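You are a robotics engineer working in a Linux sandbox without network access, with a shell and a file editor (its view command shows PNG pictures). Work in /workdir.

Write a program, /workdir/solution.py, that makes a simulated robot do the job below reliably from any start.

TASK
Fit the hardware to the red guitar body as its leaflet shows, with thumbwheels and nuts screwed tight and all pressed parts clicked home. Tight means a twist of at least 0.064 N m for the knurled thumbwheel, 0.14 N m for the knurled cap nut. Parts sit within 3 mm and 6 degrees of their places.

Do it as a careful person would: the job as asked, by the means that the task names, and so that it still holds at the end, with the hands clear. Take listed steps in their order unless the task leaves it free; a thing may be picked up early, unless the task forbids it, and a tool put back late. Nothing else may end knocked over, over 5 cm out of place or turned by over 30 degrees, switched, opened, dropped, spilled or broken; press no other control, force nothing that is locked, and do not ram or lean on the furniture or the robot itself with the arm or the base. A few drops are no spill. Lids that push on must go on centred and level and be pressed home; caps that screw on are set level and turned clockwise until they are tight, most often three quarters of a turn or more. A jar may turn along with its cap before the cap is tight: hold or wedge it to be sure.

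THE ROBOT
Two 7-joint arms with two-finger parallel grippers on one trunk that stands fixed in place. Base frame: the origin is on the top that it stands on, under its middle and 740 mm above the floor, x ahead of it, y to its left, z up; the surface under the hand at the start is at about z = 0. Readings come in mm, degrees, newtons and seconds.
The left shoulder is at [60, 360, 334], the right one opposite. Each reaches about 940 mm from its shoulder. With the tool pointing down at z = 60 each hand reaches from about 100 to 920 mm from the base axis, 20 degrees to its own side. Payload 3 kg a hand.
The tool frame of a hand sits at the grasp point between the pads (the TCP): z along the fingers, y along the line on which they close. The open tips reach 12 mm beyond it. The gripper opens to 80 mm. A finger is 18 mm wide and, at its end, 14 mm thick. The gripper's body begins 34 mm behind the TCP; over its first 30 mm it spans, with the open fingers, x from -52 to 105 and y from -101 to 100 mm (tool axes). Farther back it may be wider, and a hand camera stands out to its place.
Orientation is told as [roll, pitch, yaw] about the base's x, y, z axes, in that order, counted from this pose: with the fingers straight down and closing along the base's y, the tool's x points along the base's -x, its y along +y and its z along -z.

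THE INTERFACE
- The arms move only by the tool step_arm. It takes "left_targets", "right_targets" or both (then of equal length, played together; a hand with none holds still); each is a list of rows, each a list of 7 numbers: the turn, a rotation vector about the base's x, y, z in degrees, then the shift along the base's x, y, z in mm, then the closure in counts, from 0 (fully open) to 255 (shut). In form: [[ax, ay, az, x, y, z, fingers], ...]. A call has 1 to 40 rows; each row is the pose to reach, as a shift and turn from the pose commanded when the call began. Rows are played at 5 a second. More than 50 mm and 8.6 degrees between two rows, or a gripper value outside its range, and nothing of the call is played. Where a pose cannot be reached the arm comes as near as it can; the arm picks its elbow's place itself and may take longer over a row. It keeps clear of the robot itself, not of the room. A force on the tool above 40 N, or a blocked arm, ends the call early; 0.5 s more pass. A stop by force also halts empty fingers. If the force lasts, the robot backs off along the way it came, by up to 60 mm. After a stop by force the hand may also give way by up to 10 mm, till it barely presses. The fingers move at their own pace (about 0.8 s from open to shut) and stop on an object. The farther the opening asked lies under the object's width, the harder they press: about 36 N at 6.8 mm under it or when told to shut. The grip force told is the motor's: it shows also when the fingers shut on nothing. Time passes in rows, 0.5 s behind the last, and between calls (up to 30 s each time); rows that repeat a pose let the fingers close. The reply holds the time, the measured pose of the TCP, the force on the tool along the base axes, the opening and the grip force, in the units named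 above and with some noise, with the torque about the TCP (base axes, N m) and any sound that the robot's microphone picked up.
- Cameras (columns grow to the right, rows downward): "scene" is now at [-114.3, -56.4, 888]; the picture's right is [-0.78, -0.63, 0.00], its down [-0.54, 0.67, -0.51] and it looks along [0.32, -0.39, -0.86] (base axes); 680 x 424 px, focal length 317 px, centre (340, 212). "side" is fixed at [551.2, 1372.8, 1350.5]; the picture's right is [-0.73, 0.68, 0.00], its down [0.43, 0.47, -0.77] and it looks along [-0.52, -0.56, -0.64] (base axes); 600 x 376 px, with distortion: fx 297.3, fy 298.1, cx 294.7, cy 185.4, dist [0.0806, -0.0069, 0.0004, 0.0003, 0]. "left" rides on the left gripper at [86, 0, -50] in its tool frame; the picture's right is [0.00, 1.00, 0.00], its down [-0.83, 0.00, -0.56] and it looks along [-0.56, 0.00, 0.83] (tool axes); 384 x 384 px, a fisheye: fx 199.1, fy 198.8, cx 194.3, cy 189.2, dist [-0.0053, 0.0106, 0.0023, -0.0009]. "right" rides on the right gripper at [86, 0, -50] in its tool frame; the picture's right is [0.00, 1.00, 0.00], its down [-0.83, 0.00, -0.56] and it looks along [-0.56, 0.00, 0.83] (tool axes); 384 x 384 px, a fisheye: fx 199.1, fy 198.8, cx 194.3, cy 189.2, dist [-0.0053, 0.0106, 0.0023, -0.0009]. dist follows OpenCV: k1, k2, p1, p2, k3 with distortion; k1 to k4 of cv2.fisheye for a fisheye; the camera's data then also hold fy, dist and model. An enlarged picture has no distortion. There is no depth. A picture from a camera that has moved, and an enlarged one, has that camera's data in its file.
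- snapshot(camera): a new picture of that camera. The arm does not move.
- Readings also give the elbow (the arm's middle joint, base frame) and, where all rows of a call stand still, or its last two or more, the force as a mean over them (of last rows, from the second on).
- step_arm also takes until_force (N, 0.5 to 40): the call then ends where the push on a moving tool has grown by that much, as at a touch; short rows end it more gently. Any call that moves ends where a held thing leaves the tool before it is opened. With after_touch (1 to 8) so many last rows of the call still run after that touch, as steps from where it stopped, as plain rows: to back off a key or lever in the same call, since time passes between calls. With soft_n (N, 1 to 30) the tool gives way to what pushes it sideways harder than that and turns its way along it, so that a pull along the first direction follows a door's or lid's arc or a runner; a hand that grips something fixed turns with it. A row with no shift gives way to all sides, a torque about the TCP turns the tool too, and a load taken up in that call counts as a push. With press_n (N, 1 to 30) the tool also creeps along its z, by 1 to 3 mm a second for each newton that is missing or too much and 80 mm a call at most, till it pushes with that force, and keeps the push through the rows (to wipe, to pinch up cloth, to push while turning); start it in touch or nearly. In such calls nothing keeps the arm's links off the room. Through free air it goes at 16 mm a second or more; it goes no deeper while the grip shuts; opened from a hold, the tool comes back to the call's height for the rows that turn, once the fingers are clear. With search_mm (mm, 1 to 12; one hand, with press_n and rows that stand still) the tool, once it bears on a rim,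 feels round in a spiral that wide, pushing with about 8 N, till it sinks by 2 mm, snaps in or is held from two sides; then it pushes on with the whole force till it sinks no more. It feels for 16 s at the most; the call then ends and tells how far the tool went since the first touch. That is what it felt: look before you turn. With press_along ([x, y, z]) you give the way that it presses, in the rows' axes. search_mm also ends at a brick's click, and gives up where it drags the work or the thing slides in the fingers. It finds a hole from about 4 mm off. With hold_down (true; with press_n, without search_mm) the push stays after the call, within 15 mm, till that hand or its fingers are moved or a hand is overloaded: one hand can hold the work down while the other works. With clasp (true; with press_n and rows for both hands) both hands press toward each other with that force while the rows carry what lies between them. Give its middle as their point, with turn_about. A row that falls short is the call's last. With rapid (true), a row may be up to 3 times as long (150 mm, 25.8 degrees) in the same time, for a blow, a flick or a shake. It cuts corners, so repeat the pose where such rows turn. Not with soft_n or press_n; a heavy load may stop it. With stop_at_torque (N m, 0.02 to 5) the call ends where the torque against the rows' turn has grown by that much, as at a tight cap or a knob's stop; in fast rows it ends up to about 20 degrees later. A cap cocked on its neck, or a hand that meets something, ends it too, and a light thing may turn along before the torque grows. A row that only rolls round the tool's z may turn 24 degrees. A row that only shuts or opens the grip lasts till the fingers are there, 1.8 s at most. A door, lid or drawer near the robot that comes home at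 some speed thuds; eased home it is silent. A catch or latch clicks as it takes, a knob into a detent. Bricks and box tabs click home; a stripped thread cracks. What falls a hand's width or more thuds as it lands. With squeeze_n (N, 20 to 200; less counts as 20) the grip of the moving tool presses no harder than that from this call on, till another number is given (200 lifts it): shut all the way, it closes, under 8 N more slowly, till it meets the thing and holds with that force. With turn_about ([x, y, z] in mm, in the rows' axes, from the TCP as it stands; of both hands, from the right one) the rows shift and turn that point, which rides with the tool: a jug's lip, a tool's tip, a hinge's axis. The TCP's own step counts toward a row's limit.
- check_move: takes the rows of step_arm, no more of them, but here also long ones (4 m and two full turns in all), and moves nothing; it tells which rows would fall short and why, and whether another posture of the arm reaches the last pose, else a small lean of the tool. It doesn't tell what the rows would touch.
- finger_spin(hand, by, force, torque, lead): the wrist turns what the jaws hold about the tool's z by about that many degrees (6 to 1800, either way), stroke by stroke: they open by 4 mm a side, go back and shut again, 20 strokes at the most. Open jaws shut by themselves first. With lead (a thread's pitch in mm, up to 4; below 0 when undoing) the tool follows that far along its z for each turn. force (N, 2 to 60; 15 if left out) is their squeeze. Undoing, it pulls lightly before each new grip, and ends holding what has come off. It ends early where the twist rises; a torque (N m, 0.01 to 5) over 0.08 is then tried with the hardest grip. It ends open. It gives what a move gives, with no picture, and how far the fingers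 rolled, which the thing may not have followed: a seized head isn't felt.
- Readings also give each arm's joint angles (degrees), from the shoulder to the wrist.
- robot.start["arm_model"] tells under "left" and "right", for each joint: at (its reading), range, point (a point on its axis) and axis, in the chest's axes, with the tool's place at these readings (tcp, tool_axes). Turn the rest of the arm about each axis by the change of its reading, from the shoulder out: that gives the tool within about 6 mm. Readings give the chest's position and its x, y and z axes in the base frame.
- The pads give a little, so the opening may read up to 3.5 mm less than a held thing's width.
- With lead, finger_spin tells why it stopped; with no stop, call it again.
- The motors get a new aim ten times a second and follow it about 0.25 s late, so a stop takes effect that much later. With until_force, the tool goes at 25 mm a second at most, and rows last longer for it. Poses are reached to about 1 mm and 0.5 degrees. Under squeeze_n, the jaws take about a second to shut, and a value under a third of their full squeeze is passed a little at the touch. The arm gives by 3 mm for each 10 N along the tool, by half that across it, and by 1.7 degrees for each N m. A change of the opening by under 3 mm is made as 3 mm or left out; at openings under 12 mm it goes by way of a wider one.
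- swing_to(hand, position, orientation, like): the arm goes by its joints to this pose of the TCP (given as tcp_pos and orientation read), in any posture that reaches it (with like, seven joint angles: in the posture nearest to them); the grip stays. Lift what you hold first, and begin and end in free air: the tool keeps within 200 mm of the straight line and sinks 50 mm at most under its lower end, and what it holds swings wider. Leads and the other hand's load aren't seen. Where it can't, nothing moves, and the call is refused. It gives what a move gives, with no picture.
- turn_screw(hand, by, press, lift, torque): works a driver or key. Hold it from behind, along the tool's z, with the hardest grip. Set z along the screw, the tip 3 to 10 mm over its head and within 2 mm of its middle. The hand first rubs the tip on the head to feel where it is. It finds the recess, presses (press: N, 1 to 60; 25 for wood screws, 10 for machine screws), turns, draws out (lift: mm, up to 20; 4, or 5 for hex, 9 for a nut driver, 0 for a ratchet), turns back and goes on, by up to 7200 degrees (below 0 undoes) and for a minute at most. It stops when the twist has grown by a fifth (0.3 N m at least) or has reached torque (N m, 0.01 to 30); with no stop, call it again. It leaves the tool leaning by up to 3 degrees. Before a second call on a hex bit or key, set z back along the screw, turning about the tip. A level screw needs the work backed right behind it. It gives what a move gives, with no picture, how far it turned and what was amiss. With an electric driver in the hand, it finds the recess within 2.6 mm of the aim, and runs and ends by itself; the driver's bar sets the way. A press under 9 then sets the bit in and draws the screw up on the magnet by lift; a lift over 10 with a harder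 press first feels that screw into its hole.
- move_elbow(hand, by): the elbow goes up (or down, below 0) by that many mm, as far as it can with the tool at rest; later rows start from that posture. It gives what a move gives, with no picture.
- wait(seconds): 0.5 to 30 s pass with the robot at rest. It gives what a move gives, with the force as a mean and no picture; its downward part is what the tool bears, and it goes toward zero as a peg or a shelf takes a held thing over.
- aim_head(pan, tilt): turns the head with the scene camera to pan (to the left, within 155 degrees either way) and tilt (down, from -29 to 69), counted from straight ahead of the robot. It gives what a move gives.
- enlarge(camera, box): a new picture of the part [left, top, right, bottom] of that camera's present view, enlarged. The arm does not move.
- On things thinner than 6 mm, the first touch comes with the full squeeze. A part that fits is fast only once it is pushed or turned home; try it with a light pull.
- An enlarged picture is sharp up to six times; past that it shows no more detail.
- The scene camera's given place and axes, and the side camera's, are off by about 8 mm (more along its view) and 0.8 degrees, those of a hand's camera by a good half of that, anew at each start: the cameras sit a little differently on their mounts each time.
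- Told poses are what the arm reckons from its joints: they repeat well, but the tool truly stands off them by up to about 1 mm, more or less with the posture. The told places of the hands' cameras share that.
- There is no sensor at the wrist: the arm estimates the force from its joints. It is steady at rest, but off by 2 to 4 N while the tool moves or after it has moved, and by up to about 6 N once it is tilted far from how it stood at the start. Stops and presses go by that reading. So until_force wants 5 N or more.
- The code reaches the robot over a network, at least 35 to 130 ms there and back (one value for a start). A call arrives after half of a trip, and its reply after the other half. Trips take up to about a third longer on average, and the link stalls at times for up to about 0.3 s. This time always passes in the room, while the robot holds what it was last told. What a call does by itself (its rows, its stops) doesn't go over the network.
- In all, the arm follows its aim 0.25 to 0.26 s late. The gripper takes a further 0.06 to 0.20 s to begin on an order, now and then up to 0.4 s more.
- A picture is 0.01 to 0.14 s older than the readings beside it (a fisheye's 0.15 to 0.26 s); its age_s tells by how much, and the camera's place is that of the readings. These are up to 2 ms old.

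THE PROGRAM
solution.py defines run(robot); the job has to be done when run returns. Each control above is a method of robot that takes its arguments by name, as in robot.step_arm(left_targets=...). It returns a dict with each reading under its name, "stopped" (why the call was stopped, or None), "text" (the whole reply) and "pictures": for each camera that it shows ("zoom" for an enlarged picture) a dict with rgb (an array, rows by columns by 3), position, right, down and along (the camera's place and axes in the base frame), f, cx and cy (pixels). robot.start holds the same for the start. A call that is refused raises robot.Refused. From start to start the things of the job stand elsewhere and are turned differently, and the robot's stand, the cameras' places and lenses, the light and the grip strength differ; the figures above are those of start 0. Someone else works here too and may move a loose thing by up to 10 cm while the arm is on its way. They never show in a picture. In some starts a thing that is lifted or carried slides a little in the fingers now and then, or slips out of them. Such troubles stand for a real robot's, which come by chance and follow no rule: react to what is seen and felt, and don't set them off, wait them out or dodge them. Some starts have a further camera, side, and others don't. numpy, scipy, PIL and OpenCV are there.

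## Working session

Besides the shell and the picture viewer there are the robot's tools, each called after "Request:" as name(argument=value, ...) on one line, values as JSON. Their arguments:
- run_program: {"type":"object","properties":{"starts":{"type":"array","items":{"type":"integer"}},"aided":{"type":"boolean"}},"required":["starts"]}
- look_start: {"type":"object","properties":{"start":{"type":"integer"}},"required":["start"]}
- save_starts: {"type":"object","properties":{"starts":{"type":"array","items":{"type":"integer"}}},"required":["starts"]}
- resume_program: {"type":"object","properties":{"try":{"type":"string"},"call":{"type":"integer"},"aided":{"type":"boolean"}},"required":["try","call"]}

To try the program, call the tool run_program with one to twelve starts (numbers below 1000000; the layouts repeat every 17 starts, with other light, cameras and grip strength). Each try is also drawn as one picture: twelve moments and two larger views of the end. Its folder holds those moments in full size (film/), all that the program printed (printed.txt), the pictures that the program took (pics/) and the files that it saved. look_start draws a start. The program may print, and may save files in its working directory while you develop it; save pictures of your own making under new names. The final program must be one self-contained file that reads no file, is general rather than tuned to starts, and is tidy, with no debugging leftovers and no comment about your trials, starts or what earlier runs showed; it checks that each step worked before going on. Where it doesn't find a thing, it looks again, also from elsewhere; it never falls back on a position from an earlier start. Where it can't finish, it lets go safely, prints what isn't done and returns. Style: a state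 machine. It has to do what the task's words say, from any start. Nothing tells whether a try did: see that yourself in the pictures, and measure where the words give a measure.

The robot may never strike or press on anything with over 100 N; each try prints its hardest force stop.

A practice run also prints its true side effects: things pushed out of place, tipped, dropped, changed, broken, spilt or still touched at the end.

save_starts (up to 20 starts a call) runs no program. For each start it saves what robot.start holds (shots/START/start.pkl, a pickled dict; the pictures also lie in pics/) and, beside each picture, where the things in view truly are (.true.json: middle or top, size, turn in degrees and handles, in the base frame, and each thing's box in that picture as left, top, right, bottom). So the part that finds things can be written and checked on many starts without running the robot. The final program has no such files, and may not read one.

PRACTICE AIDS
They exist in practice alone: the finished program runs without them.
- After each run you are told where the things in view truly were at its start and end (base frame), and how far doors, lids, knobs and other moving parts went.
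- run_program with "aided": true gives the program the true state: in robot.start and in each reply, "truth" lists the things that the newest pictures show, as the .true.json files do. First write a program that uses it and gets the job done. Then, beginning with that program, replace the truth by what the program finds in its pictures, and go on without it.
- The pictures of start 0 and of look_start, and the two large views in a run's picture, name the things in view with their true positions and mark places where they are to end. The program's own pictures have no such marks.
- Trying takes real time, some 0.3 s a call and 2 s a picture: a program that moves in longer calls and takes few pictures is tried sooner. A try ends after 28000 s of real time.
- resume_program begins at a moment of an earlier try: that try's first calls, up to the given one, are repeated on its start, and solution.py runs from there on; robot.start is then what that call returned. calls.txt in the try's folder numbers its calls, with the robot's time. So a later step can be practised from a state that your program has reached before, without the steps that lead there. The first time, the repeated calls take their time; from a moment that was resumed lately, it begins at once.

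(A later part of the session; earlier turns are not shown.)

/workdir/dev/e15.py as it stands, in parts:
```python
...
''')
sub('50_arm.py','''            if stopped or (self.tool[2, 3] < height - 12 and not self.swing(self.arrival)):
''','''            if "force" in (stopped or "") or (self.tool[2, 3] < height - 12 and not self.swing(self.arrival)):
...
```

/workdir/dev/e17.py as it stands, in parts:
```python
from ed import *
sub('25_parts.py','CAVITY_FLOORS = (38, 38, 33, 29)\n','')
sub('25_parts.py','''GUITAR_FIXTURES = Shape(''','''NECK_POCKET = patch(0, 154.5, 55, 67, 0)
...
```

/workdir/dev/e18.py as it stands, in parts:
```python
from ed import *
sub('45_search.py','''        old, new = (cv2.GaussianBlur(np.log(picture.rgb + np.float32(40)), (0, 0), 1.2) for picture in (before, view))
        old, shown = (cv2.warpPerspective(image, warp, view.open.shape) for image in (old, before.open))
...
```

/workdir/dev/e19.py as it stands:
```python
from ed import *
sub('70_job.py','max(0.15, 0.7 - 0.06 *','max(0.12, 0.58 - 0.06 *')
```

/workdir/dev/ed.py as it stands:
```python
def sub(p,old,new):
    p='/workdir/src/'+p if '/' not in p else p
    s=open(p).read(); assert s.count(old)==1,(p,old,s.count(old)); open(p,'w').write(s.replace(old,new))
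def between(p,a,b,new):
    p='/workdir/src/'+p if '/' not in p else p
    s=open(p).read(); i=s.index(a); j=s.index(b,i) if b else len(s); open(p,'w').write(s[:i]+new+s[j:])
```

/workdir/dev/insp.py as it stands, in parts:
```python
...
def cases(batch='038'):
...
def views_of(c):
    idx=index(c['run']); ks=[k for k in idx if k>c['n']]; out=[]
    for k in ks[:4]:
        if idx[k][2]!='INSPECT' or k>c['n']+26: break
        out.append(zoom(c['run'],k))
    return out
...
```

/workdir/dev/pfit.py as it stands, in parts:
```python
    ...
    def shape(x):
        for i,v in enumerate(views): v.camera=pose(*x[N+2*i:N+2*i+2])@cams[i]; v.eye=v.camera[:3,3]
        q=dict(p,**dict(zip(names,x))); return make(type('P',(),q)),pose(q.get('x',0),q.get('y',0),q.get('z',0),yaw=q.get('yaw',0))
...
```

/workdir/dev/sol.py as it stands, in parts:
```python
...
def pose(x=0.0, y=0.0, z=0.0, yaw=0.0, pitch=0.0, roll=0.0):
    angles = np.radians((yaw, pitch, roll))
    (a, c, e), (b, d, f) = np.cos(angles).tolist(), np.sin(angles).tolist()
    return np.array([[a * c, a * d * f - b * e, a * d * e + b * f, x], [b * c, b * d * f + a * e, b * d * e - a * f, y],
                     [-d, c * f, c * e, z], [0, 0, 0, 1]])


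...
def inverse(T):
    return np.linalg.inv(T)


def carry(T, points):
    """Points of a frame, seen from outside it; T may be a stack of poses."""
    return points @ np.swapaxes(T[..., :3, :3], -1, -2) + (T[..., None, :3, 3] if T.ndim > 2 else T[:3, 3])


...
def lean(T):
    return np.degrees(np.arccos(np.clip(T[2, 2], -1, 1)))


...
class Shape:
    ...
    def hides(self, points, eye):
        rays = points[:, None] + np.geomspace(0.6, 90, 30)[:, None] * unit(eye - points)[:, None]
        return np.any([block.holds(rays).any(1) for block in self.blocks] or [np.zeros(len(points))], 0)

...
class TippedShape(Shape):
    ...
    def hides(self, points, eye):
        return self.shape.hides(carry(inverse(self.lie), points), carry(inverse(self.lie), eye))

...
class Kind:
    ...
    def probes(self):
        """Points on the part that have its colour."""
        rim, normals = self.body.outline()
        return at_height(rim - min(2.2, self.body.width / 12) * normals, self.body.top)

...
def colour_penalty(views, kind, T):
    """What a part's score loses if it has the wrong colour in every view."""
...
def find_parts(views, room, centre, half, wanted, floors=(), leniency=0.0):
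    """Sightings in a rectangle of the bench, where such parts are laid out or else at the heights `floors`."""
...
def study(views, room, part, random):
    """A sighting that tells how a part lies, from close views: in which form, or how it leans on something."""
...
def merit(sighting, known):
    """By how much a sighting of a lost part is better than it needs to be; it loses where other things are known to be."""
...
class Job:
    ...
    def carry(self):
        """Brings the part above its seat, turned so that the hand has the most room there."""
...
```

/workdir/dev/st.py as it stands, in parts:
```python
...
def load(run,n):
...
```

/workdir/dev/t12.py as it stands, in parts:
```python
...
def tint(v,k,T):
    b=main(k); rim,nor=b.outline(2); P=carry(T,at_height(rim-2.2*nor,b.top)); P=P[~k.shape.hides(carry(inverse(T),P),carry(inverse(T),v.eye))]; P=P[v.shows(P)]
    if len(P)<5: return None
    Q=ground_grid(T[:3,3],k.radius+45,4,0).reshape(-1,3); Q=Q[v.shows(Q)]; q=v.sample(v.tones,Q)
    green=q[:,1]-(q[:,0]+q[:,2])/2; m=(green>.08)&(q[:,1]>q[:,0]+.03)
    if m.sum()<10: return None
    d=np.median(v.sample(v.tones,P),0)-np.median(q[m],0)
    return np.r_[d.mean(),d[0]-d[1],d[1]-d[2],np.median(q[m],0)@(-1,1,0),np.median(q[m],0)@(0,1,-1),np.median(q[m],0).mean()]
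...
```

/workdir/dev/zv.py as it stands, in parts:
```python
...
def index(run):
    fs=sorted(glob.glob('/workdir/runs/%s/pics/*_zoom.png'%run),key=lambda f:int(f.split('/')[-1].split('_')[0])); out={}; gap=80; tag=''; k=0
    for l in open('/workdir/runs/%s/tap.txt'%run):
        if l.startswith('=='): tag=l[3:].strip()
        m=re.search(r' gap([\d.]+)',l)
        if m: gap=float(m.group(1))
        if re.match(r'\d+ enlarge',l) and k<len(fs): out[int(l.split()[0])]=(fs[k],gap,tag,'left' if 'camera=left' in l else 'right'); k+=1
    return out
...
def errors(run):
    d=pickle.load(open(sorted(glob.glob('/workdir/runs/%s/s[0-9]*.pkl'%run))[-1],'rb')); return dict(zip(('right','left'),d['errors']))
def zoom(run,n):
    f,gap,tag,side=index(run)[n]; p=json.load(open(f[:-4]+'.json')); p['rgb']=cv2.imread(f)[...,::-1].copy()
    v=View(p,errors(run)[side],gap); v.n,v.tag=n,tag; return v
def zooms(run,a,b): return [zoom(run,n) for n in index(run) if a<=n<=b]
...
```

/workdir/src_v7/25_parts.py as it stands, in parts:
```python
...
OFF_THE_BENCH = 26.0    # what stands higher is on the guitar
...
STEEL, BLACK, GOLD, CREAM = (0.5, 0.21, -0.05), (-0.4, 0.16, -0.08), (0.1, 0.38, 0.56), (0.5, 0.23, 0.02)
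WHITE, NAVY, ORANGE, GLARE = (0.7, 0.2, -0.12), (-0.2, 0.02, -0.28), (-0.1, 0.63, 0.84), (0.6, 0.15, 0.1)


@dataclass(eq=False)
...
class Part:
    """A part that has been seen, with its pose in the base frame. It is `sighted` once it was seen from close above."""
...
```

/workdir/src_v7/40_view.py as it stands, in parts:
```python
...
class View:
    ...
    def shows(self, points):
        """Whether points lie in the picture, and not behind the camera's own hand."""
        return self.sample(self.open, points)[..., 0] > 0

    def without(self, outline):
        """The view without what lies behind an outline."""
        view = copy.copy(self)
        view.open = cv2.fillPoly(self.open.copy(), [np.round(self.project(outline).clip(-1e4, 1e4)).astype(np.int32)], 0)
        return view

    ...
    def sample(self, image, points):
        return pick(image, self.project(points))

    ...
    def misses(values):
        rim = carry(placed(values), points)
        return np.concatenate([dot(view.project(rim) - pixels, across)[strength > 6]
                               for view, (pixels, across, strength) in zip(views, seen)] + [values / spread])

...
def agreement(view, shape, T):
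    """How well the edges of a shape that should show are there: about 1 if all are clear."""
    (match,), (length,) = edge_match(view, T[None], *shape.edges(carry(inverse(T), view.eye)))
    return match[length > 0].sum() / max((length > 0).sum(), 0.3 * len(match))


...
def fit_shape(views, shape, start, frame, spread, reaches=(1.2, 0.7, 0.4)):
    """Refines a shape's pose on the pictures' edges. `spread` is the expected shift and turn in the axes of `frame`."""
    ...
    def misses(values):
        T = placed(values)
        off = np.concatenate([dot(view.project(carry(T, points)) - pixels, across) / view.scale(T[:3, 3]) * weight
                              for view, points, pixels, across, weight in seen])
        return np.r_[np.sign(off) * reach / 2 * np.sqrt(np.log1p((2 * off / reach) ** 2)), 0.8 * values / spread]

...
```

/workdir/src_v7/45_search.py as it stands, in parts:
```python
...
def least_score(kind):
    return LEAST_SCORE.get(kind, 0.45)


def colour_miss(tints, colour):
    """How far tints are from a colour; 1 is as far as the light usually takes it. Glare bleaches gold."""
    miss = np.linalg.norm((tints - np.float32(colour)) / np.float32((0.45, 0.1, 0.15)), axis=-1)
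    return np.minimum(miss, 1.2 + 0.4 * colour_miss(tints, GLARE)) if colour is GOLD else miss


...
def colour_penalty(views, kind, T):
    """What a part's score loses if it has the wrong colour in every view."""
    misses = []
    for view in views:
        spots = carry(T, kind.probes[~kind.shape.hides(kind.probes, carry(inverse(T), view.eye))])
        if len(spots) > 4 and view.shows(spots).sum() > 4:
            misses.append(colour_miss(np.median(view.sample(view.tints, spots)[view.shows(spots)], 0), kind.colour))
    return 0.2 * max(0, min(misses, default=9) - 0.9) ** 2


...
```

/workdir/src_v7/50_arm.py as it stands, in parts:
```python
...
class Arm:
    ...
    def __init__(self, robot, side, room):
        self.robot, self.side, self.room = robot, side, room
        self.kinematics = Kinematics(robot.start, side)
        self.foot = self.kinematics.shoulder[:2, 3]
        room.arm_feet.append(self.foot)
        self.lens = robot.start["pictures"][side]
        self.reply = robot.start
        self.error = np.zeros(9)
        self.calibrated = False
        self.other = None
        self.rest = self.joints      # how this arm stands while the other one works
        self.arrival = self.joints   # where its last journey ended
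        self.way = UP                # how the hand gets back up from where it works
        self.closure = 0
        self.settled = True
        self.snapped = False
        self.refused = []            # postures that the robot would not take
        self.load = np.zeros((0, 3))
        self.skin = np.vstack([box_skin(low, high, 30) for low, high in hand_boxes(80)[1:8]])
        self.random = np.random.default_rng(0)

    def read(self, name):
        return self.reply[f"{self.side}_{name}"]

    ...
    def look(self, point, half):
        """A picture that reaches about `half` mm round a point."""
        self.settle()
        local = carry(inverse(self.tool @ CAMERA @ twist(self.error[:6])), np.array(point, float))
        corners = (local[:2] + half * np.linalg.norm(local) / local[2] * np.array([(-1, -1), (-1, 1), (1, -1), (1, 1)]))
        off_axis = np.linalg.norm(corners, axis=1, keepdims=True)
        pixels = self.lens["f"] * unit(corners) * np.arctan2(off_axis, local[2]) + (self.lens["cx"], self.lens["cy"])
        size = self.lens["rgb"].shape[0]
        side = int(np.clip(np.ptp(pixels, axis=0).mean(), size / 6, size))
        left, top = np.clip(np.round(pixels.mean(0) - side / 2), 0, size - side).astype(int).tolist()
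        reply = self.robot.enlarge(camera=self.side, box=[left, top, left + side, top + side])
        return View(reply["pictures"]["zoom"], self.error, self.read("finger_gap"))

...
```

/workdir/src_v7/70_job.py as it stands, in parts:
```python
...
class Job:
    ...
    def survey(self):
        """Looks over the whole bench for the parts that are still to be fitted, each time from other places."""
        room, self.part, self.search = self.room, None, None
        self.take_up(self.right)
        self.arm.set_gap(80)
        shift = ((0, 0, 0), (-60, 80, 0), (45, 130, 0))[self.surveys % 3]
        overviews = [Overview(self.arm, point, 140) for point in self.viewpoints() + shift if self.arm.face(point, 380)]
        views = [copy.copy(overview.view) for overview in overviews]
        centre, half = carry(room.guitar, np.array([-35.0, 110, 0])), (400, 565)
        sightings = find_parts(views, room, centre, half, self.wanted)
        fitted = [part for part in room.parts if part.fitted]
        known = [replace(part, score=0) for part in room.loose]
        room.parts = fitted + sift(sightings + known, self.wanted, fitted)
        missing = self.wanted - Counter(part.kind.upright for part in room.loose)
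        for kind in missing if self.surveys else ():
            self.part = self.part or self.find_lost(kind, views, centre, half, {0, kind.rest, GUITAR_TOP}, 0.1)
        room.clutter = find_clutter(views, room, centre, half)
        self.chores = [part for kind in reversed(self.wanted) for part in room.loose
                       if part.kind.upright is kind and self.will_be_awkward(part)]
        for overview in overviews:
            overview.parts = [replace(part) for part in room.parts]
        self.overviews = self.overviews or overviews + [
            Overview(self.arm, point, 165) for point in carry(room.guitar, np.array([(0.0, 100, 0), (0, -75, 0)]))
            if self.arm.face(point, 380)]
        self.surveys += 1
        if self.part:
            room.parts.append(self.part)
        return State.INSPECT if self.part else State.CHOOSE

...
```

View /workdir/pics/g1.png

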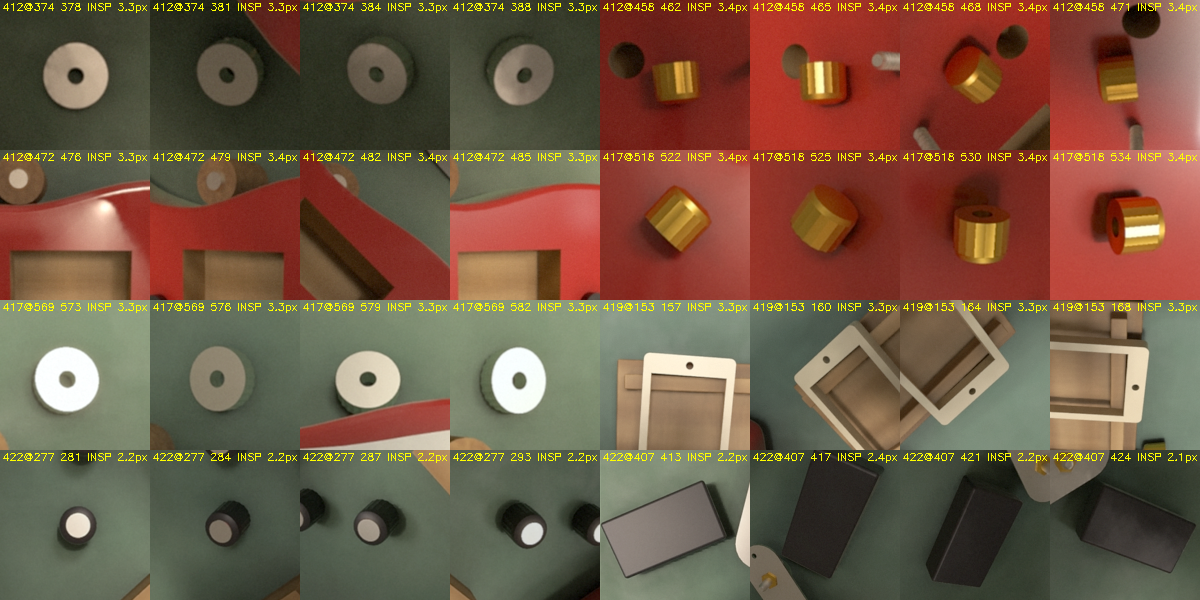

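```bash
cd /workdir; cat dev/t45.py; cat dev/st.py; cat > dev/t53.py <<'E'
from st import *
from zv import *
import sol
for run,a in [(412,374),(412,458),(417,518),(412,472),(417,569),(417,554)]:
    run='040_start%d'%run; job=load(run,a); part=job.part
    vs=[v for v in zooms(run,a,a+22) if v.tag=='INSPECT'][:4]
    f=study(vs,job.room,part,job.random)
    print(run,a,f.kind.name,'lie%.0f'%lean(f.kind.lie),f.pose[:3,3].round(),'score %.2f merit %.2f pen %.2f'%(f.score,merit(f,[o for o in job.room.parts if o is not part]),colour_penalty(vs,f.kind,f.pose)),[round(agreement(v,f.kind.shape,f.pose),2) for v in vs])
    for v in vs:
        spots=carry(f.pose,f.kind.probes[~f.kind.shape.hides(f.kind.probes,carry(inverse(f.pose),v.eye))]); print('   ',np.median(v.sample(v.tints,spots),0).round(2),end='')
    print()
    ss=find_parts(vs,job.room,f.pose[:2,3],25,{k:1 for k in job.wanted if k.radius<20},[f.pose[2,3].round()])
    print('   others',[(s.kind.name,round(s.score,2),s.pose[:3,3].round()) for s in ss])
E
python3 dev/t53.py; grep -n "def tints" -B12 -A12 src/40_view.py
```

```text
# study() on the INSPECT cases
import os; os.environ['OMP_NUM_THREADS']='1'; os.environ['OPENBLAS_NUM_THREADS']='1'
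from insp import *
import multiprocessing as mp,time
cv2.setNumThreads(1)
FALSE=set([*range(7),23,40,43,*range(54,59),65,66,*range(69,74),75]); LAB={19:90,20:90,21:0,22:90,24:90,25:0,42:0,45:0,46:0,68:90,74:0}
cs=cases()
def setup(i):
    c=cs[i]; job=load(c['run'],c['n']); part=job.part; kind=part.kind.upright
    p=Part(kind,pose(*part.pose[:3,3]))
    return c,job,p,[o for o in job.room.parts if o is not part]
def one(i):
    c,job,p,known=setup(i); t=time.process_time()
    f=study(views_of(c),job.room,p,np.random.default_rng(1))
    lab='F' if i in FALSE else LAB.get(i,None if c['truth'] is None else c['truth'][4])
    mid=carry(f.pose@f.kind.lie,f.kind.upright.height/2*UP)
    return i,c['kind'],lab,lean(f.kind.lie),f.score,merit(f,known),None if c['truth'] is None else (mid-c['truth'][:3]).round(),time.process_time()-t
if __name__=='__main__':
    ids=[int(a) for a in sys.argv[1:]] or range(len(cs))
    with mp.Pool(2) as pool: rs=pool.map(one,ids,1)
    for r in sorted(rs,key=lambda r:(r[2]=='F',r[1])):
        print('%d %s %s>%.0f m%.2f%s'%(r[0],r[1].split()[-1][:5],r[2] if isinstance(r[2],str) or r[2] is None else int(r[2]),r[3],r[5],'' if r[6] is None or np.abs(r[6]).max()<3.5 else r[6]),end=' | ')
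    print('cpu',np.mean([r[-1] for r in rs]))
# load a saved state of a run as a Job with a stand-in robot
import sys,pickle,glob,re
sys.path.insert(0,'/workdir/dev')
from sol import *
import sol
np.set_printoptions(suppress=True,linewidth=200,precision=2)
class R: pass
def load(run,n):
    fs=sorted(glob.glob('/workdir/runs/%s/s[0-9]*.pkl'%run)); f=[f for f in fs if int(f[-8:-4])<=n][-1]
    d=pickle.load(open(f,'rb')); N=int(re.search(r'start(\d+)',run).group(1))
    r=R(); r.start=pickle.load(open('/workdir/shots/%d/start.pkl'%(N%17),'rb')); job=Job(r)
    room=d['room']; job.room=room; job.seats=d['seats']; job.chores=d['chores']; job.part=d['part']; job.strikes=d['strikes']; job.surveys=d['surveys']
    kinds={k.name:k for k in vars(sol).values() if isinstance(k,Kind)}
    room.__dict__.setdefault('decoys',[])
    for p in room.parts+job.seats+job.chores+[job.part]*bool(job.part)+room.decoys:
        if isinstance(p.kind,Tipped): p.kind.upright=kinds[p.kind.name]
        else: p.kind=kinds[p.kind.name]
    fresh=leaflet()
    for f,o in zip(fresh,job.seats): f.done=o.done
    job.seats=fresh
    for a,e,c in zip(job.arms,d['errors'],d['cal']):
        a.room=room; a.error=e; a.calibrated=c; a.rest=np.array(Arm.PARKED[a.side],float); a.reply=dict(r.start); a.reply[a.side+'_joint angles']=a.rest
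    return job
040_start412 374 cap nut lie58 [ 172. -612.    0.] score 0.58 merit -0.12 pen 0.12 [np.float64(0.7), np.float64(0.3), np.float64(0.18), np.float64(0.26)]
    [ 1.14  0.2  -0.1 ]    [ 0.6   0.19 -0.07]    [ 0.62  0.19 -0.1 ]    [ 0.6   0.18 -0.12]
   others [('thumbwheel', np.float64(1.14), array([ 172., -612.,    0.]))]
040_start412 458 cap nut lie90 [ 297. -570.   50.] score -0.17 merit -0.62 pen 2.05 [np.float64(0.61), np.float64(0.65), np.float64(0.72), np.float64(0.52)]
    [0.42 0.78 0.65]    [-0.48  0.88  0.78]    [-0.65  1.23  0.63]    [ 2.85 -0.4   0.05]
   others []
040_start417 518 cap nut lie90 [ 467. -454.   50.] score 0.38 merit -0.07 pen 0.41 [np.float64(0.78), np.float64(0.84), np.float64(0.61), np.float64(0.69)]
    [-0.12  0.76  0.82]    [-0.27  1.09  0.7 ]    [ 3.08 -0.54  0.05]    [-0.03  0.58  0.74]
   others []
040_start412 472 cap nut lie90 [ 245. -363.   50.] score 0.40 merit -0.05 pen 0.29 [np.float64(0.57), np.float64(0.49), np.float64(-0.01), np.float64(0.51)]
    [0.38 0.36 0.22]    [0.28 0.38 0.21]    [-0.79  0.52  0.24]    [-0.52  0.46  0.35]
   others []
040_start417 569 cap nut lie61 [ 231. -309.    0.] score 0.53 merit -0.17 pen 0.12 [np.float64(0.43), np.float64(0.38), np.float64(0.09), np.float64(0.27)]
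    [ 0.81  0.1  -0.25]    [ 0.38  0.23 -0.02]    [ 0.66  0.2  -0.09]    [ 0.83  0.09 -0.22]
   others []
040_start417 554 cap nut lie90 [ 309. -271.   50.] score 0.15 merit -0.55 pen 0.15 [np.float64(0.27), np.float64(0.11), np.float64(0.29), np.float64(-0.01)]
    [ 0.78  0.14 -0.1 ]    [ 0.92  0.16 -0.09]    [ 0.39  0.19 -0.12]    [ 0.67  0.16 -0.15]
   others []
56-        return self.f / np.linalg.norm(point - self.eye)
57-
58-    @cached_property
59-    def tones(self):
60-        """The picture on a scale on which equal contrasts are equal steps, in light and in shadow."""
61-        return cv2.GaussianBlur(np.log(self.rgb.astype(np.float32) + 12), (0, 0), 1.0)
62-
63-    @cached_property
64-    def grain(self):
65-        return edge_field(self.tones, 2.5)
66-
67-    @cached_property
68:    def tints(self):
69-        """The picture's colours as they differ from those of the green mat near by."""
70-        tints = self.tones @ np.float32([[1 / 3, 1, 0], [1 / 3, -1, 1], [1 / 3, 0, -1]])
71-        mat = np.float32((tints[..., 1:2] < -0.025) & (tints[..., 2:] > 0.05)) * self.open[..., None]
72-        small = cv2.resize(np.dstack([tints * mat, mat]), None, fx=0.125, fy=0.125, interpolation=cv2.INTER_AREA)
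73-        near = cv2.GaussianBlur(small, (0, 0), 3 * self.f / self.eye[2]) + 0.01 * small.mean((0, 1)) + 1e-9
74-        return tints - cv2.resize(near[..., :3] / near[..., 3:], self.open.shape[::-1])
75-
76-    def at_heights(self, pixels, heights):
77-        """The points that lie on each pixel's line of sight at each of the heights."""
78-        rays = at_height((pixels - self.centre) / self.f, 1) @ self.camera[:3, :3].T
79-        return self.eye + rays[:, None] * (np.array(heights)[:, None] - self.eye[2]) / rays[:, None, 2:]
80-
```

```bash
cd /workdir; sed -n 1,56p src/40_view.py; grep -n "def agreement" -A22 src/40_view.py; cat dev/zv.py
```

```text
# ---------------------------------------------------------------------------------- seeing

CAMERA = np.array([[0, -0.8269, -0.5623, 86.2], [1, 0, 0, 0], [0, -0.5623, 0.8269, -50.85], [0, 0, 0, 1]])


class View:
    """An undistorted picture of a hand camera. `error` holds that camera's mounting error and tilt."""

    def __init__(self, picture, error, gap):
        self.rgb, self.f = picture["rgb"], picture["f"]
        self.centre = np.array([picture["cx"], picture["cy"]])
        self.told = np.eye(4)
        self.told[:3] = np.transpose([picture[key] for key in ("right", "down", "along", "position")])
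        self.told[:3, :3] = Rotation.from_matrix(self.told[:3, :3]).as_matrix()
        self.correct(error)
        self.open = np.ones(self.rgb.shape[:2], np.uint8)
        for low, high in hand_boxes(gap)[np.r_[:2, -6:0]]:
            skin = carry(self.tool, box_skin(low - 0.7, high + 0.7, 30))
            ahead = skin[(skin - self.eye) @ self.camera[:3, 2] > 5]
            cv2.fillConvexPoly(self.open, cv2.convexHull(np.round(self.project(ahead)).astype(np.int32)), 0)
        self.open[:3] = self.open[-3:] = self.open[:, :3] = self.open[:, -3:] = 0

    def correct(self, error):
        level = self.told.copy()
        level[:3, :3] = twist((0, 0, 0, *error[6:]))[:3, :3] @ level[:3, :3]
        self.camera, self.tool = level @ twist(error[:6]), level @ inverse(CAMERA)
        self.eye = self.camera[:3, 3]

    def project(self, points):
        local = (points - self.eye) @ self.camera[:3, :3]
        return self.f * local[..., :2] / np.maximum(local[..., 2:], 1e-3) + self.centre

    def shows(self, points):
        """Whether points lie in the picture, and not behind the camera's own hand."""
        return self.sample(self.open, points)[..., 0] > 0

    def without(self, outline):
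        """The view without what lies behind an outline."""
        view = copy.copy(self)
        view.open = cv2.fillPoly(self.open.copy(), [np.round(self.project(outline).clip(-1e4, 1e4)).astype(np.int32)], 0)
        return view

    def shrunk(self, factor):
        """The view with fewer pixels, in which edges are wider."""
        view = copy.copy(self)
        view.f, view.centre = self.f / factor, (self.centre + 0.5) / factor - 0.5
        tones, view.open = (cv2.resize(image, None, fx=1 / factor, fy=1 / factor, interpolation=cv2.INTER_AREA)
                            for image in (self.tones, self.open))
        view.grain = edge_field(cv2.GaussianBlur(tones, (0, 0), 1.0), 2.5)
        return view

    def scale(self, point):
        """Pixels for each mm at a point."""
        return self.f / np.linalg.norm(point - self.eye)
187:def agreement(view, shape, T):
188-    """How well the edges of a shape that should show are there: about 1 if all are clear."""
189-    (match,), (length,) = edge_match(view, T[None], *shape.edges(carry(inverse(T), view.eye)))
190-    return match[length > 0].sum() / max((length > 0).sum(), 0.3 * len(match))
191-
192-
193-def evidence(views, shape, poses, expected=0.25):
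194-    """For each of a stack of like poses, the length of the edges that the pictures bear out, less those that they lack."""
195-    middle, total = inverse(poses[len(poses) // 2]), 0
196-    for view in views:
197-        edges = shape.edges(carry(middle, view.eye))
198-        matches = (edge_match(view, poses[k:k + 200], *edges) for k in range(0, len(poses), 200))
199-        total += np.concatenate([dot(match - expected, length) for match, length in matches])
200-    return total
201-
202-
203-def offsets(**ranges):
204-    """A stack of small poses: a grid over the named coordinates."""
205-    return np.array([pose(**dict(zip(ranges, values))) for values in itertools.product(*ranges.values())])
206-
207-
208-@cache
209-def surroundings(turning):
# zoom pictures of a run as Views, by call number
import sys,glob,json,re,pickle,functools
sys.path.insert(0,'/workdir/dev')
from st import *
from mont import mont
from pfit import draw
from dat import bgr
@functools.cache
def index(run):
    fs=sorted(glob.glob('/workdir/runs/%s/pics/*_zoom.png'%run),key=lambda f:int(f.split('/')[-1].split('_')[0])); out={}; gap=80; tag=''; k=0
    for l in open('/workdir/runs/%s/tap.txt'%run):
        if l.startswith('=='): tag=l[3:].strip()
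        m=re.search(r' gap([\d.]+)',l)
        if m: gap=float(m.group(1))
        if re.match(r'\d+ enlarge',l) and k<len(fs): out[int(l.split()[0])]=(fs[k],gap,tag,'left' if 'camera=left' in l else 'right'); k+=1
    return out
@functools.cache
def errors(run):
    d=pickle.load(open(sorted(glob.glob('/workdir/runs/%s/s[0-9]*.pkl'%run))[-1],'rb')); return dict(zip(('right','left'),d['errors']))
def zoom(run,n):
    f,gap,tag,side=index(run)[n]; p=json.load(open(f[:-4]+'.json')); p['rgb']=cv2.imread(f)[...,::-1].copy()
    v=View(p,errors(run)[side],gap); v.n,v.tag=n,tag; return v
def zooms(run,a,b): return [zoom(run,n) for n in index(run) if a<=n<=b]
def crop(v,pt,half=35,size=200,text=''):
    c=v.project(np.array(pt,float)); s=size/2/(half*v.scale(np.array(pt,float)))
    M=np.float32([[s,0,size/2-s*c[0]],[0,s,size/2-s*c[1]]]); im=cv2.warpAffine(bgr(v.rgb,.75),M,(size,size),flags=cv2.INTER_CUBIC)
    cv2.putText(im,'%s %d %s %.1fpx'%(text,v.n,v.tag[:4],v.scale(np.array(pt,float))),(2,10),0,.35,(0,255,255),1); return im
```

```bash
cd /workdir/dev; cat ed.py; cat > e1.py <<'E'
from ed import *
sub('40_view.py','''    """An undistorted picture of a hand camera. `error` holds that camera's mounting error and tilt."""

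    def __init__(self, picture, error, gap):
        self.rgb, self.f = picture["rgb"], picture["f"]
''','''    """An undistorted picture of a hand camera. `error` holds that camera's mounting error and tilt."""

    def __init__(self, picture, error, gap, usual_mat):
        self.rgb, self.f, self.usual_mat = picture["rgb"], picture["f"], usual_mat
''')
between('40_view.py','''    @cached_property
    def tints(self):''','''    def at_heights''','''    @cached_property
    def mat(self):
        """A small picture of the green mat: its colour times its share in each pixel, and that share."""
        colours = self.tones @ TINTS
        share = np.float32((colours[..., 1:2] < -0.025) & (colours[..., 2:] > 0.05)) * self.open[..., None]
        return cv2.resize(np.dstack([colours * share, share]), None, fx=0.125, fy=0.125, interpolation=cv2.INTER_AREA)

    @cached_property
    def tints(self):
        """The picture's colours as they differ from those of the mat near by, or else from its usual ones."""
        near = cv2.GaussianBlur(self.mat, (0, 0), 3 * self.f / self.eye[2]) + 0.01 * self.mat.mean((0, 1)) + 0.003 * self.usual_mat
        return self.tones @ TINTS - cv2.resize(near[..., :3] / (near[..., 3:] + 1e-9), self.open.shape[::-1])

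''')
sub('40_view.py','''[0, 0, 0, 1]])


class View''','''[0, 0, 0, 1]])
TINTS = np.float32([[1 / 3, 1, 0], [1 / 3, -1, 1], [1 / 3, 0, -1]])


class View''')
sub('50_arm.py','''self.error, self.read("finger_gap"))''','''self.error, self.read("finger_gap"), self.usual_mat)''')
sub('50_arm.py','''        self.calibrated = False
''','''        self.usual_mat = np.zeros(4, np.float32)
        self.calibrated = False
''')
sub('70_job.py','''        centre, half = carry(room.guitar, np.array([-35.0, 110, 0])), (400, 565)
''','''        self.arm.usual_mat = np.mean([view.mat for view in views], (0, 1, 2))
        centre, half = carry(room.guitar, np.array([-35.0, 110, 0])), (400, 565)
''')
sub('45_search.py','''    """What a part's score loses if it has the wrong colour in every view."""''','''    """What a part's score loses if it has the wrong colour in every view. On the guitar, metal mirrors the lacquer."""''')
sub('45_search.py','''            misses.append(colour_miss(np.median(view.sample(view.tints, spots)[view.shows(spots)], 0), kind.colour))
''','''            tint = np.median(view.sample(view.tints, spots)[view.shows(spots)], 0)
            mirrored = np.clip(tint[1] - kind.colour[1], 0, 0.7) * (T[2, 3] > OFF_THE_BENCH and kind.colour in (GOLD, STEEL))
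            misses.append(colour_miss(tint - mirrored * np.array(MIRRORED_LACQUER), kind.colour))
''')
sub('25_parts.py','''(0.6, 0.15, 0.1)
''','''(0.6, 0.15, 0.1)
MIRRORED_LACQUER = (-0.4, 1, 0.3)
''')
E
python3 e1.py; cd ..; python3 dev/build.py; python3 - <<'E'
import re
s=open('/workdir/dev/zv.py').read()
s=s.replace("def zoom(run,n):","@functools.cache\ndef usual(run): return np.mean([zoom(run,n,np.zeros(4,np.float32)).mat for n in [k for k,x in index(run).items() if x[2]=='SURVEY'][:24:3]],(0,1,2))\ndef zoom(run,n,u=None):").replace("errors(run)[side],gap)","errors(run)[side],gap,usual(run) if u is None else u)")
open('/workdir/dev/zv.py','w').write(s)
E
grep -n "View(" dev/*.py | grep -v "^dev/sol.py" | cut -c1-120 | head
cat > dev/t54.py <<'E'
# study() on all INSPECT cases: per-view agreements
import os; os.environ['OMP_NUM_THREADS']='1'; os.environ['OPENBLAS_NUM_THREADS']='1'
from insp import *
import multiprocessing as mp,time
cv2.setNumThreads(1)
cs=cases('038')+cases('039')+cases('040')
def one(i):
    c=cs[i]; job=load(c['run'],c['n']); part=job.part; p=Part(part.kind.upright,pose(*part.pose[:3,3])); known=[o for o in job.room.parts if o is not part]
    vs=views_of(c)
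    if not vs: return None
    f=study(vs,job.room,p,np.random.default_rng(1))
    vs=vs if p.pose[2,3]>OFF_THE_BENCH else [v.without(job.room.guitar_outline) for v in vs]
    T=fit_shape(vs,f.kind.shape,f.pose,f.pose,(1,1,1,1,1,1),(1,.7))
    return dict(i=i,run=c['run'],n=c['n'],kind=c['kind'],ok=c['ok'],truth=c['truth'],lie=lean(f.kind.lie),rest=f.kind in f.kind.upright.forms,pos=f.pose[:3,3],score=f.score,merit=merit(f,known),pen=colour_penalty(vs,f.kind,f.pose),least=least_score(f.kind),ag=[agreement(v,f.kind.shape,T) for v in vs],sh=[v.shows(carry(T,f.kind.probes)).mean() for v in vs])
if __name__=='__main__':
    print(len(cs))
    with mp.Pool(2) as pool: rs=[r for r in pool.map(one,range(len(cs)),1) if r]
    pickle.dump(rs,open('dev/t54.pkl','wb'))
E
time python3 dev/t54.py
```

```text
def sub(p,old,new):
    p='/workdir/src/'+p if '/' not in p else p
    s=open(p).read(); assert s.count(old)==1,(p,old,s.count(old)); open(p,'w').write(s.replace(old,new))
def between(p,a,b,new):
    p='/workdir/src/'+p if '/' not in p else p
    s=open(p).read(); i=s.index(a); j=s.index(b,i) if b else len(s); open(p,'w').write(s[:i]+new+s[j:])
dev/dat.py:7:    for d in D['log']: d['v']=View(d['pic'],D['error'],d['st'][d['side']+'_finger_gap'])
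dev/gfit.py:5:V=[View(d['pic']) for d in D]
dev/gfit2.py:5:V=[View(d['pic']) for d in D]
dev/gfit50.py:5:V=[View(d['pic']) for d in D]
dev/pins.py:6:V=[View(d['pic'],m) for d in D][5:]
dev/t18.py:7:    v=View(e['pic'],D['error'],80); print(k,carry(inverse(G),v.eye).round(1),v.rgb.shape,v.f)
dev/t18.py:9:V=[View(e['pic'],D['error'],80) for e in D['log'] if e['tag']=='L']
dev/t2.py:4:    j=json.load(open(f+'.json')); j={k:(np.array(v) if isinstance(v,list) else v) for k,v in j.items()}; j['
dev/zv.py:24:    v=View(p,errors(run)[side],gap,usual(run) if u is None else u); v.n,v.tag=n,tag; return v
224
real	6m13.430s
user	12m1.353s
sys	0m17.750s
```

```bash
cd /workdir; cat > dev/t55.py <<'E'
import pickle,numpy as np
rs=pickle.load(open('/workdir/dev/t54.pkl','rb'))
def new(r):
    a=sorted([a for a,s in zip(r['ag'],r['sh']) if s>0.6],reverse=True)[:3]
    return np.mean(a) if a else 0
T=[r for r in rs if r['truth'] is not None]
print('with truth',len(T),'low:')
f=lambda r:'%s@%d %s l%.0f%s m%.2f p%.2f n%.2f %s'%(r['run'][-3:],r['n'],r['kind'].split()[-1][:4],r['lie'],'' if r['rest'] else '*',r['merit'],r['pen'],new(r),' '.join('%.0f'%(100*a)+('' if s>.6 else 'x') for a,s in zip(r['ag'],r['sh'])))
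for r in sorted(T,key=lambda r:r['merit'])[:8]: print(' ',f(r))
for r in sorted(T,key=new)[:6]: print(' ',f(r))
print('without truth, merit>-0.25 and (new<0.62 or not ok)')
for r in sorted([r for r in rs if r['truth'] is None and r['merit']>-0.25 and (new(r)<0.62 or not r['ok'])],key=lambda r:-r['merit']): print(' ',f(r),'OK' if r['ok'] else 'no',r['pos'].round())
E
python3 dev/t55.py
```

```text
with truth 127 low:
  421@259 cap l90 m-0.99 p1.47 n0.39 54 32 16 32
  420@938 jack l81* m-0.40 p0.26 n0.33 33 34 5 32
  419@532 swit l112* m0.09 p0.00 n0.52 50 56 46 51
  416@166 pane l10* m0.17 p0.00 n0.84 91 83 79 76
  316@296 knob l90 m0.17 p0.00 n0.49 70 49 28 7
  414@723 swit l60 m0.17 p0.00 n0.60 56 42 61 61
  422@158 swit l60 m0.17 p0.00 n0.61 60 57 64 58
  311@176 pick l161* m0.18 p0.00 n0.86 85 92 77 81
  420@938 jack l81* m-0.40 p0.26 n0.33 33 34 5 32
  421@259 cap l90 m-0.99 p1.47 n0.39 54 32 16 32
  316@296 knob l90 m0.17 p0.00 n0.49 70 49 28 7
  422@407 pick l177* m0.25 p0.00 n0.52 63 54 26 41
  419@532 swit l112* m0.09 p0.00 n0.52 50 56 46 51
  418@209 cap l0 m0.27 p0.00 n0.58 107 31 36 21
without truth, merit>-0.25 and (new<0.62 or not ok)
  319@325 nut l90 m0.47 p0.00 n0.86 74 90 94 65 no [ 231. -383.    0.]
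  311@485 thum l90 m0.44 p0.00 n0.45 52 65 -4 18 OK [358. -80.   5.]
  417@518 nut l90 m0.40 p0.00 n0.82 87 84 75 76 no [ 467. -454.   50.]
  412@458 nut l90 m0.34 p0.00 n0.73 62 68 88 60 no [ 297. -570.   50.]
  309@838 nut l90 m0.18 p0.16 n0.21 21 20 21 23 no [642. 109.   0.]
  423@906 knob l80* m0.15 p0.04 n0.46 61 2 64 12 OK [ 603. -846.    0.]
  308@350 knob l90 m0.15 p0.01 n0.23 22 9 16 31 OK [ 319. -565.   12.]
  419@690 tail l81* m0.15 p0.21 n0.68 88 44 73 7 no [354. 271.   3.]
  316@522 knob l90 m0.06 p0.01 n0.25 38 3 24 13 OK [ 536. -403.   39.]
  308@320 knob l101* m0.05 p0.02 n0.78 62 86 85 18 no [ 126. -457.    0.]
  308@420 knob l80* m0.05 p0.00 n0.20 14 0x 43 2 OK [ 536. -250.    0.]
  316@497 knob l90 m0.03 p0.00 n0.26 34 0x 31 14 no [ 535. -402.    0.]
  419@209 nut l90 m0.00 p0.12 n0.63 61 54 14 72 no [374. 166.  16.]
  316@328 knob l90 m-0.00 p0.00 n0.11 -4 5 23 5 OK [ 537. -364.   36.]
  308@152 knob l90 m-0.03 p0.00 n0.15 14 -2x 8x 17 OK [ 521. -280.    0.]
  410@812 tail l90 m-0.06 p0.17 n0.84 92 72 39 87 no [358. 170.  14.]
  419@191 nut l90 m-0.07 p0.09 n0.62 61 59 10 65 no [375. 252.  16.]
  316@474 knob l90 m-0.08 p0.04 n0.34 23 57 21 0x no [ 400. -485.    8.]
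  419@649 tail l83* m-0.08 p0.22 n0.55 56 62 46 19 no [400. 173.  14.]
  412@374 nut l60* m-0.09 p0.13 n0.53 76 49 34 -6 OK [ 172. -612.    0.]
  316@604 knob l90 m-0.10 p0.00 n0.29 34 13 38 8 OK [ 535. -402.   44.]
  417@569 nut l61* m-0.10 p0.11 n0.40 50 7 40 31 no [ 231. -309.    0.]
  412@512 nut l46* m-0.11 p0.12 n0.39 55 22 35 28 no [ 172. -612.    0.]
  417@670 nut l63* m-0.13 p0.37 n0.27 43 15 9 25 no [506.  20.   0.]
  419@153 nut l90 m-0.15 p0.09 n0.36 34 31 12 41 no [299. 150.  15.]
  319@456 nut l60* m-0.17 p0.04 n0.49 28 10 43 77 no [ 155. -738.    0.]
  412@492 nut l67* m-0.19 p0.31 n0.45 36 22 22 76 no [ 410. -767.    7.]
  415@447 tail l7* m-0.19 p0.39 n0.63 60 61 53 68 no [ 293. -446.   50.]
  319@176 nut l152* m-0.20 p0.19 n0.44 44 44 44 44 OK [  50. -268.   21.]
  308@279 knob l90 m-0.22 p0.11 n0.29 42 18 27 6 OK [ 277. -321.   37.]
  412@472 nut l61* m-0.22 p0.32 n0.48 42 67 33 35 no [ 247. -361.   24.]
  319@152 nut l58* m-0.22 p0.13 n0.48 49 29 45 49 no [ 211. -454.    0.]
  319@349 nut l90 m-0.23 p0.00 n0.47 83 6 51 8 no [ 141. -544.    0.]
  410@794 tail l94* m-0.23 p0.36 n0.70 85 43 45 81 no [419. 177.   3.]
  412@720 nut l55* m-0.23 p0.22 n0.35 25 2 64 14 no [167.  88.  31.]
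  319@404 nut l60* m-0.24 p0.09 n0.42 22 91 12 9 no [ 215. -773.    0.]
```

```bash
cd /workdir; grep -h -c "" runs/037_start*/log.txt | tr '\n' ' '; echo; for d in runs/037_start* runs/040_start* runs/039_start* runs/038_start*; do python3 - $d <<'P'
import sys,re
d=sys.argv[1]; L=open(d+'/tap.txt').read().split('\n')
log=open(d+'/log.txt').read().split('\n')
last=None; out=[]
for i,l in enumerate(log):
    m=re.match(r'  \[(\d+) (\d+)s cpu\d+\] LOCATE (.*?) at (\[.*?\])',l)
    if m: last=m
    if ('left the tool' in l or 'slipped out' in l) and not log[i-1].startswith('DROP') and not log[i-2].startswith('DROP'):
        n=int(re.match(r'  \[(\d+)',log[i+1]).group(1))
        t=[x for x in L if re.match(r'%d '%n,x)] or [x for x in L if re.match(r'%d '%(n-1),x)]
        nxt=next((x for x in log[i:i+40] if x.startswith('INSPECTED') or 'stock: found' in x),'')
        p=re.search(r'-> *(\[.*?\])',t[0]) if t else None
        print(d[-3:],n,last[3][-8:],re.sub(r'[ .]+',' ',last[4]),l.split()[0],'|',t[0][:16] if t else '',re.sub(r' +',' ',p[1]) if p else t[0][-150:] if t else '','|',re.sub(r'[ ]+',' ',nxt)[:60])
P
done | cut -c1-190
```

```text
591 415 527 554 569 477 863 539 620 440 514 777 
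204 373 ailpiece [ 151 -675 0 ] RAKE | 373 542s swing_t [378.7, -429.3, 197.4] |  stock: found [ 404. -429.6 50. ] 164
204 1451 kup ring [408 -82 14 ] CARRY | 1451 2621s swing [441.1, -265.1, 120.3] |  stock: found [ 430.1 -236. 0. ] 9
204 1536 kup ring [270 -97 0 ] CARRY | 1536 2734s swing [379.9, -431.6, 118.5] | 
204 1863 put jack [ 233 -723 0 ] PICK | 1863 3168s step_ [232.8, -722.6, 101.8] |  stock: found [ 210.2 -684.3 0. ] 0
206 179 ailpiece [ 411 -487 0 ] RAKE | 179 256s swing_t [207.5, -479.5, 180.2] |  stock: found [ 115.3 -473.2 0. ] 60
206 345 cap nut [404 368 0 ] SET_DOWN | 345 570s swing_t [402.1, 359.7, 119.8] |  stock: found [347.2 309.7 0. ] 0
206 1777 cap nut [ 629 -426 0 ] CARRY | 1777 3234s swing [611.1, -396.0, 140.2] |  stock: found [ 615.6 -355.1 0. ] -0
206 2065 cap nut [269 154 0 ] CARRY | 2065 3652s swing [354.4, 137.6, 139.1] |  stock: found [297.5 152.5 0. ] -0
207 407 knob [ 342 -806 0 ] SET_DOWN | 407 646s swing_t [352.1, -748.4, 119.0] |  stock: found [ 352.9 -722. 0. ] -0
207 872 cap nut [630 -57 0 ] PICK | 872 1509s step_a [629.0, -57.4, 72.4] |  stock: found [629.9 -35.8 0. ] -0
207 1923 kup ring [363 16 14 ] PICK | 1923 3253s step_ [368.5, -5.2, 75.5] |  stock: found [363.1 16.6 14. ] 13
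211 643 umbwheel [ 184 -776 0 ] PICK | 643 869s step_ar [184.1, -776.1, 71.8] |  stock: found [ 182.8 -775.8 0. ] 0
211 1331 battery [ 350 -137 0 ] CARRY | 1331 2457s swing [301.4, -314.9, 127.9] |  stock: found [377. 269.1 0. ] -1
211 1590 battery [ 301 -319 50 ] SET_DOWN | 1590 2819s swing [327.8, -594.6, 244.8] | 
211 1852 kup ring [445 28 14 ] PICK | 1852 3147s step_ [437.9, 7.1, 94.1] |  stock: found [445.9 28.7 14. ] 160
215 307 umbwheel [ 677 -357 0 ] PICK | 307 444s step_ar [675.2, -358.1, 79.0] |  stock: found [ 670.5 -342.2 0. ] -0
215 1757 put jack [ 568 -399 0 ] PICK | 1757 2920s step_ [568.2, -399.4, 98.0] | 
217 734 bridge [ 110 -778 0 ] PICK | 734 1280s step_a [110.6, -776.4, 76.2] |  stock: found [ 95.3 -802.7 0. ] 140
217 792 bridge [ 96 -803 0 ] CARRY | 792 1353s swing_ [235.9, -720.6, 131.3] |  stock: found [ 622.5 -781.7 7. ] -0
217 1513 battery [ 344 -276 0 ] SET_DOWN | 1513 2697s swing [446.1, -53.5, 260.8] |  stock: found [378. 168.6 0. ] -1
217 1998 kup ring [ 477 -170 14 ] PICK | 1998 3309s step_ [479.3, -192.2, 119.5] |  stock: found [ 477.4 -170.2 14. ] 7
217 2029 kup ring [467 -87 14 ] INSERT | 2029 3345s step_ [380.1, -476.0, 85.6] |  stock: found [ 309.4 -138.3 14. ] 90
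217 2168 kup ring [ 478 -170 14 ] CARRY | 2168 3536s swing [331.3, -137.7, 118.9] |  stock: found [ 309.4 -138.3 14. ] 90
220 1591 ailpiece [ 131 -837 0 ] RAKE | 1591 2497s swing [341.8, -583.3, 240.1] |  stock: found [ 432.6 -560.6 50. ] 2
220 1679 ailpiece [ 111 -817 0 ] PICK | 1679 2627s step_ [74.8, -795.4, 73.1] |  stock: found [ 108.1 -818.5 0. ] 150
410 788 ailpiece [390 313 0 ] RAKE | 788 1247s swing_ [339.0, 233.2, 162.7] | INSPECTED tailpiece [427. 216. 28.] yaw0 lie0 -> SEEK | 
415 417 ailpiece [ 131 -697 0 ] RAKE | 417 727s wait se [443.7, -181.1, 199.1] | INSPECTED tailpiece [ 332. -439. 56.] yaw0 lie0 -> SEEK | [1
418 383 cap nut [268 -23 0 ] SET_DOWN | 383 564s swing_t [434.3, -297.5, 177.8] | INSPECTED cap nut [ 517. -270. 8.] yaw-66 lie180 -> CHOOSE |
418 537 cap nut [ 517 -265 0 ] SET_DOWN | 537 795s swing_t [562.4, -446.5, 187.1] | INSPECTED cap nut [ 515. -463. 9.] yaw175 lie90 -> CHOOSE | 
419 644 ailpiece [209 143 0 ] RAKE | 644 937s wait se [502.9, 102.7, 199.3] | INSPECTED tailpiece [378. 155. 18.] yaw0 lie0 -> SEEK | [220
420 148 battery [ 66 231 0 ] SET_DOWN | 148 213s swing_t [187.5, 230.5, 141.5] | INSPECTED battery [221. 291. 13.] yaw-125 lie90 -> CHOOSE | 
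408 241 ailpiece [ 151 -675 0 ] RAKE | 241 343s swing_t [435.2, -473.3, 215.2] | INSPECTED tailpiece [ 398. -526. 56.] yaw84 lie0 -> CHOOSE |
309 829 cap nut [612 -13 0 ] SET_DOWN | 829 1161s swing_ [641.8, -71.9, 231.4] | INSPECTED cap nut [643. 108. 9.] yaw89 lie90 -> SEEK | 
312 468 bridge [270 -17 0 ] PICK | 468 820s step_ar [302.0, 3.0, 66.3] | INSPECTED bridge [281. -12. 7.] yaw-149 lie0 -> CHOOSE | [28
316 641 ailpiece [231 103 0 ] PICK | 641 1039s step_a [251.1, 68.2, 73.8] |  stock: found [ 493.9 -705. 0. ] -0
319 214 ailpiece [ 197 -780 0 ] PICK | 214 338s step_ar [238.3, -787.8, 91.8] | INSPECTED tailpiece [ 204. -785. 6.] yaw-14 lie0 -> CHOOSE |
```

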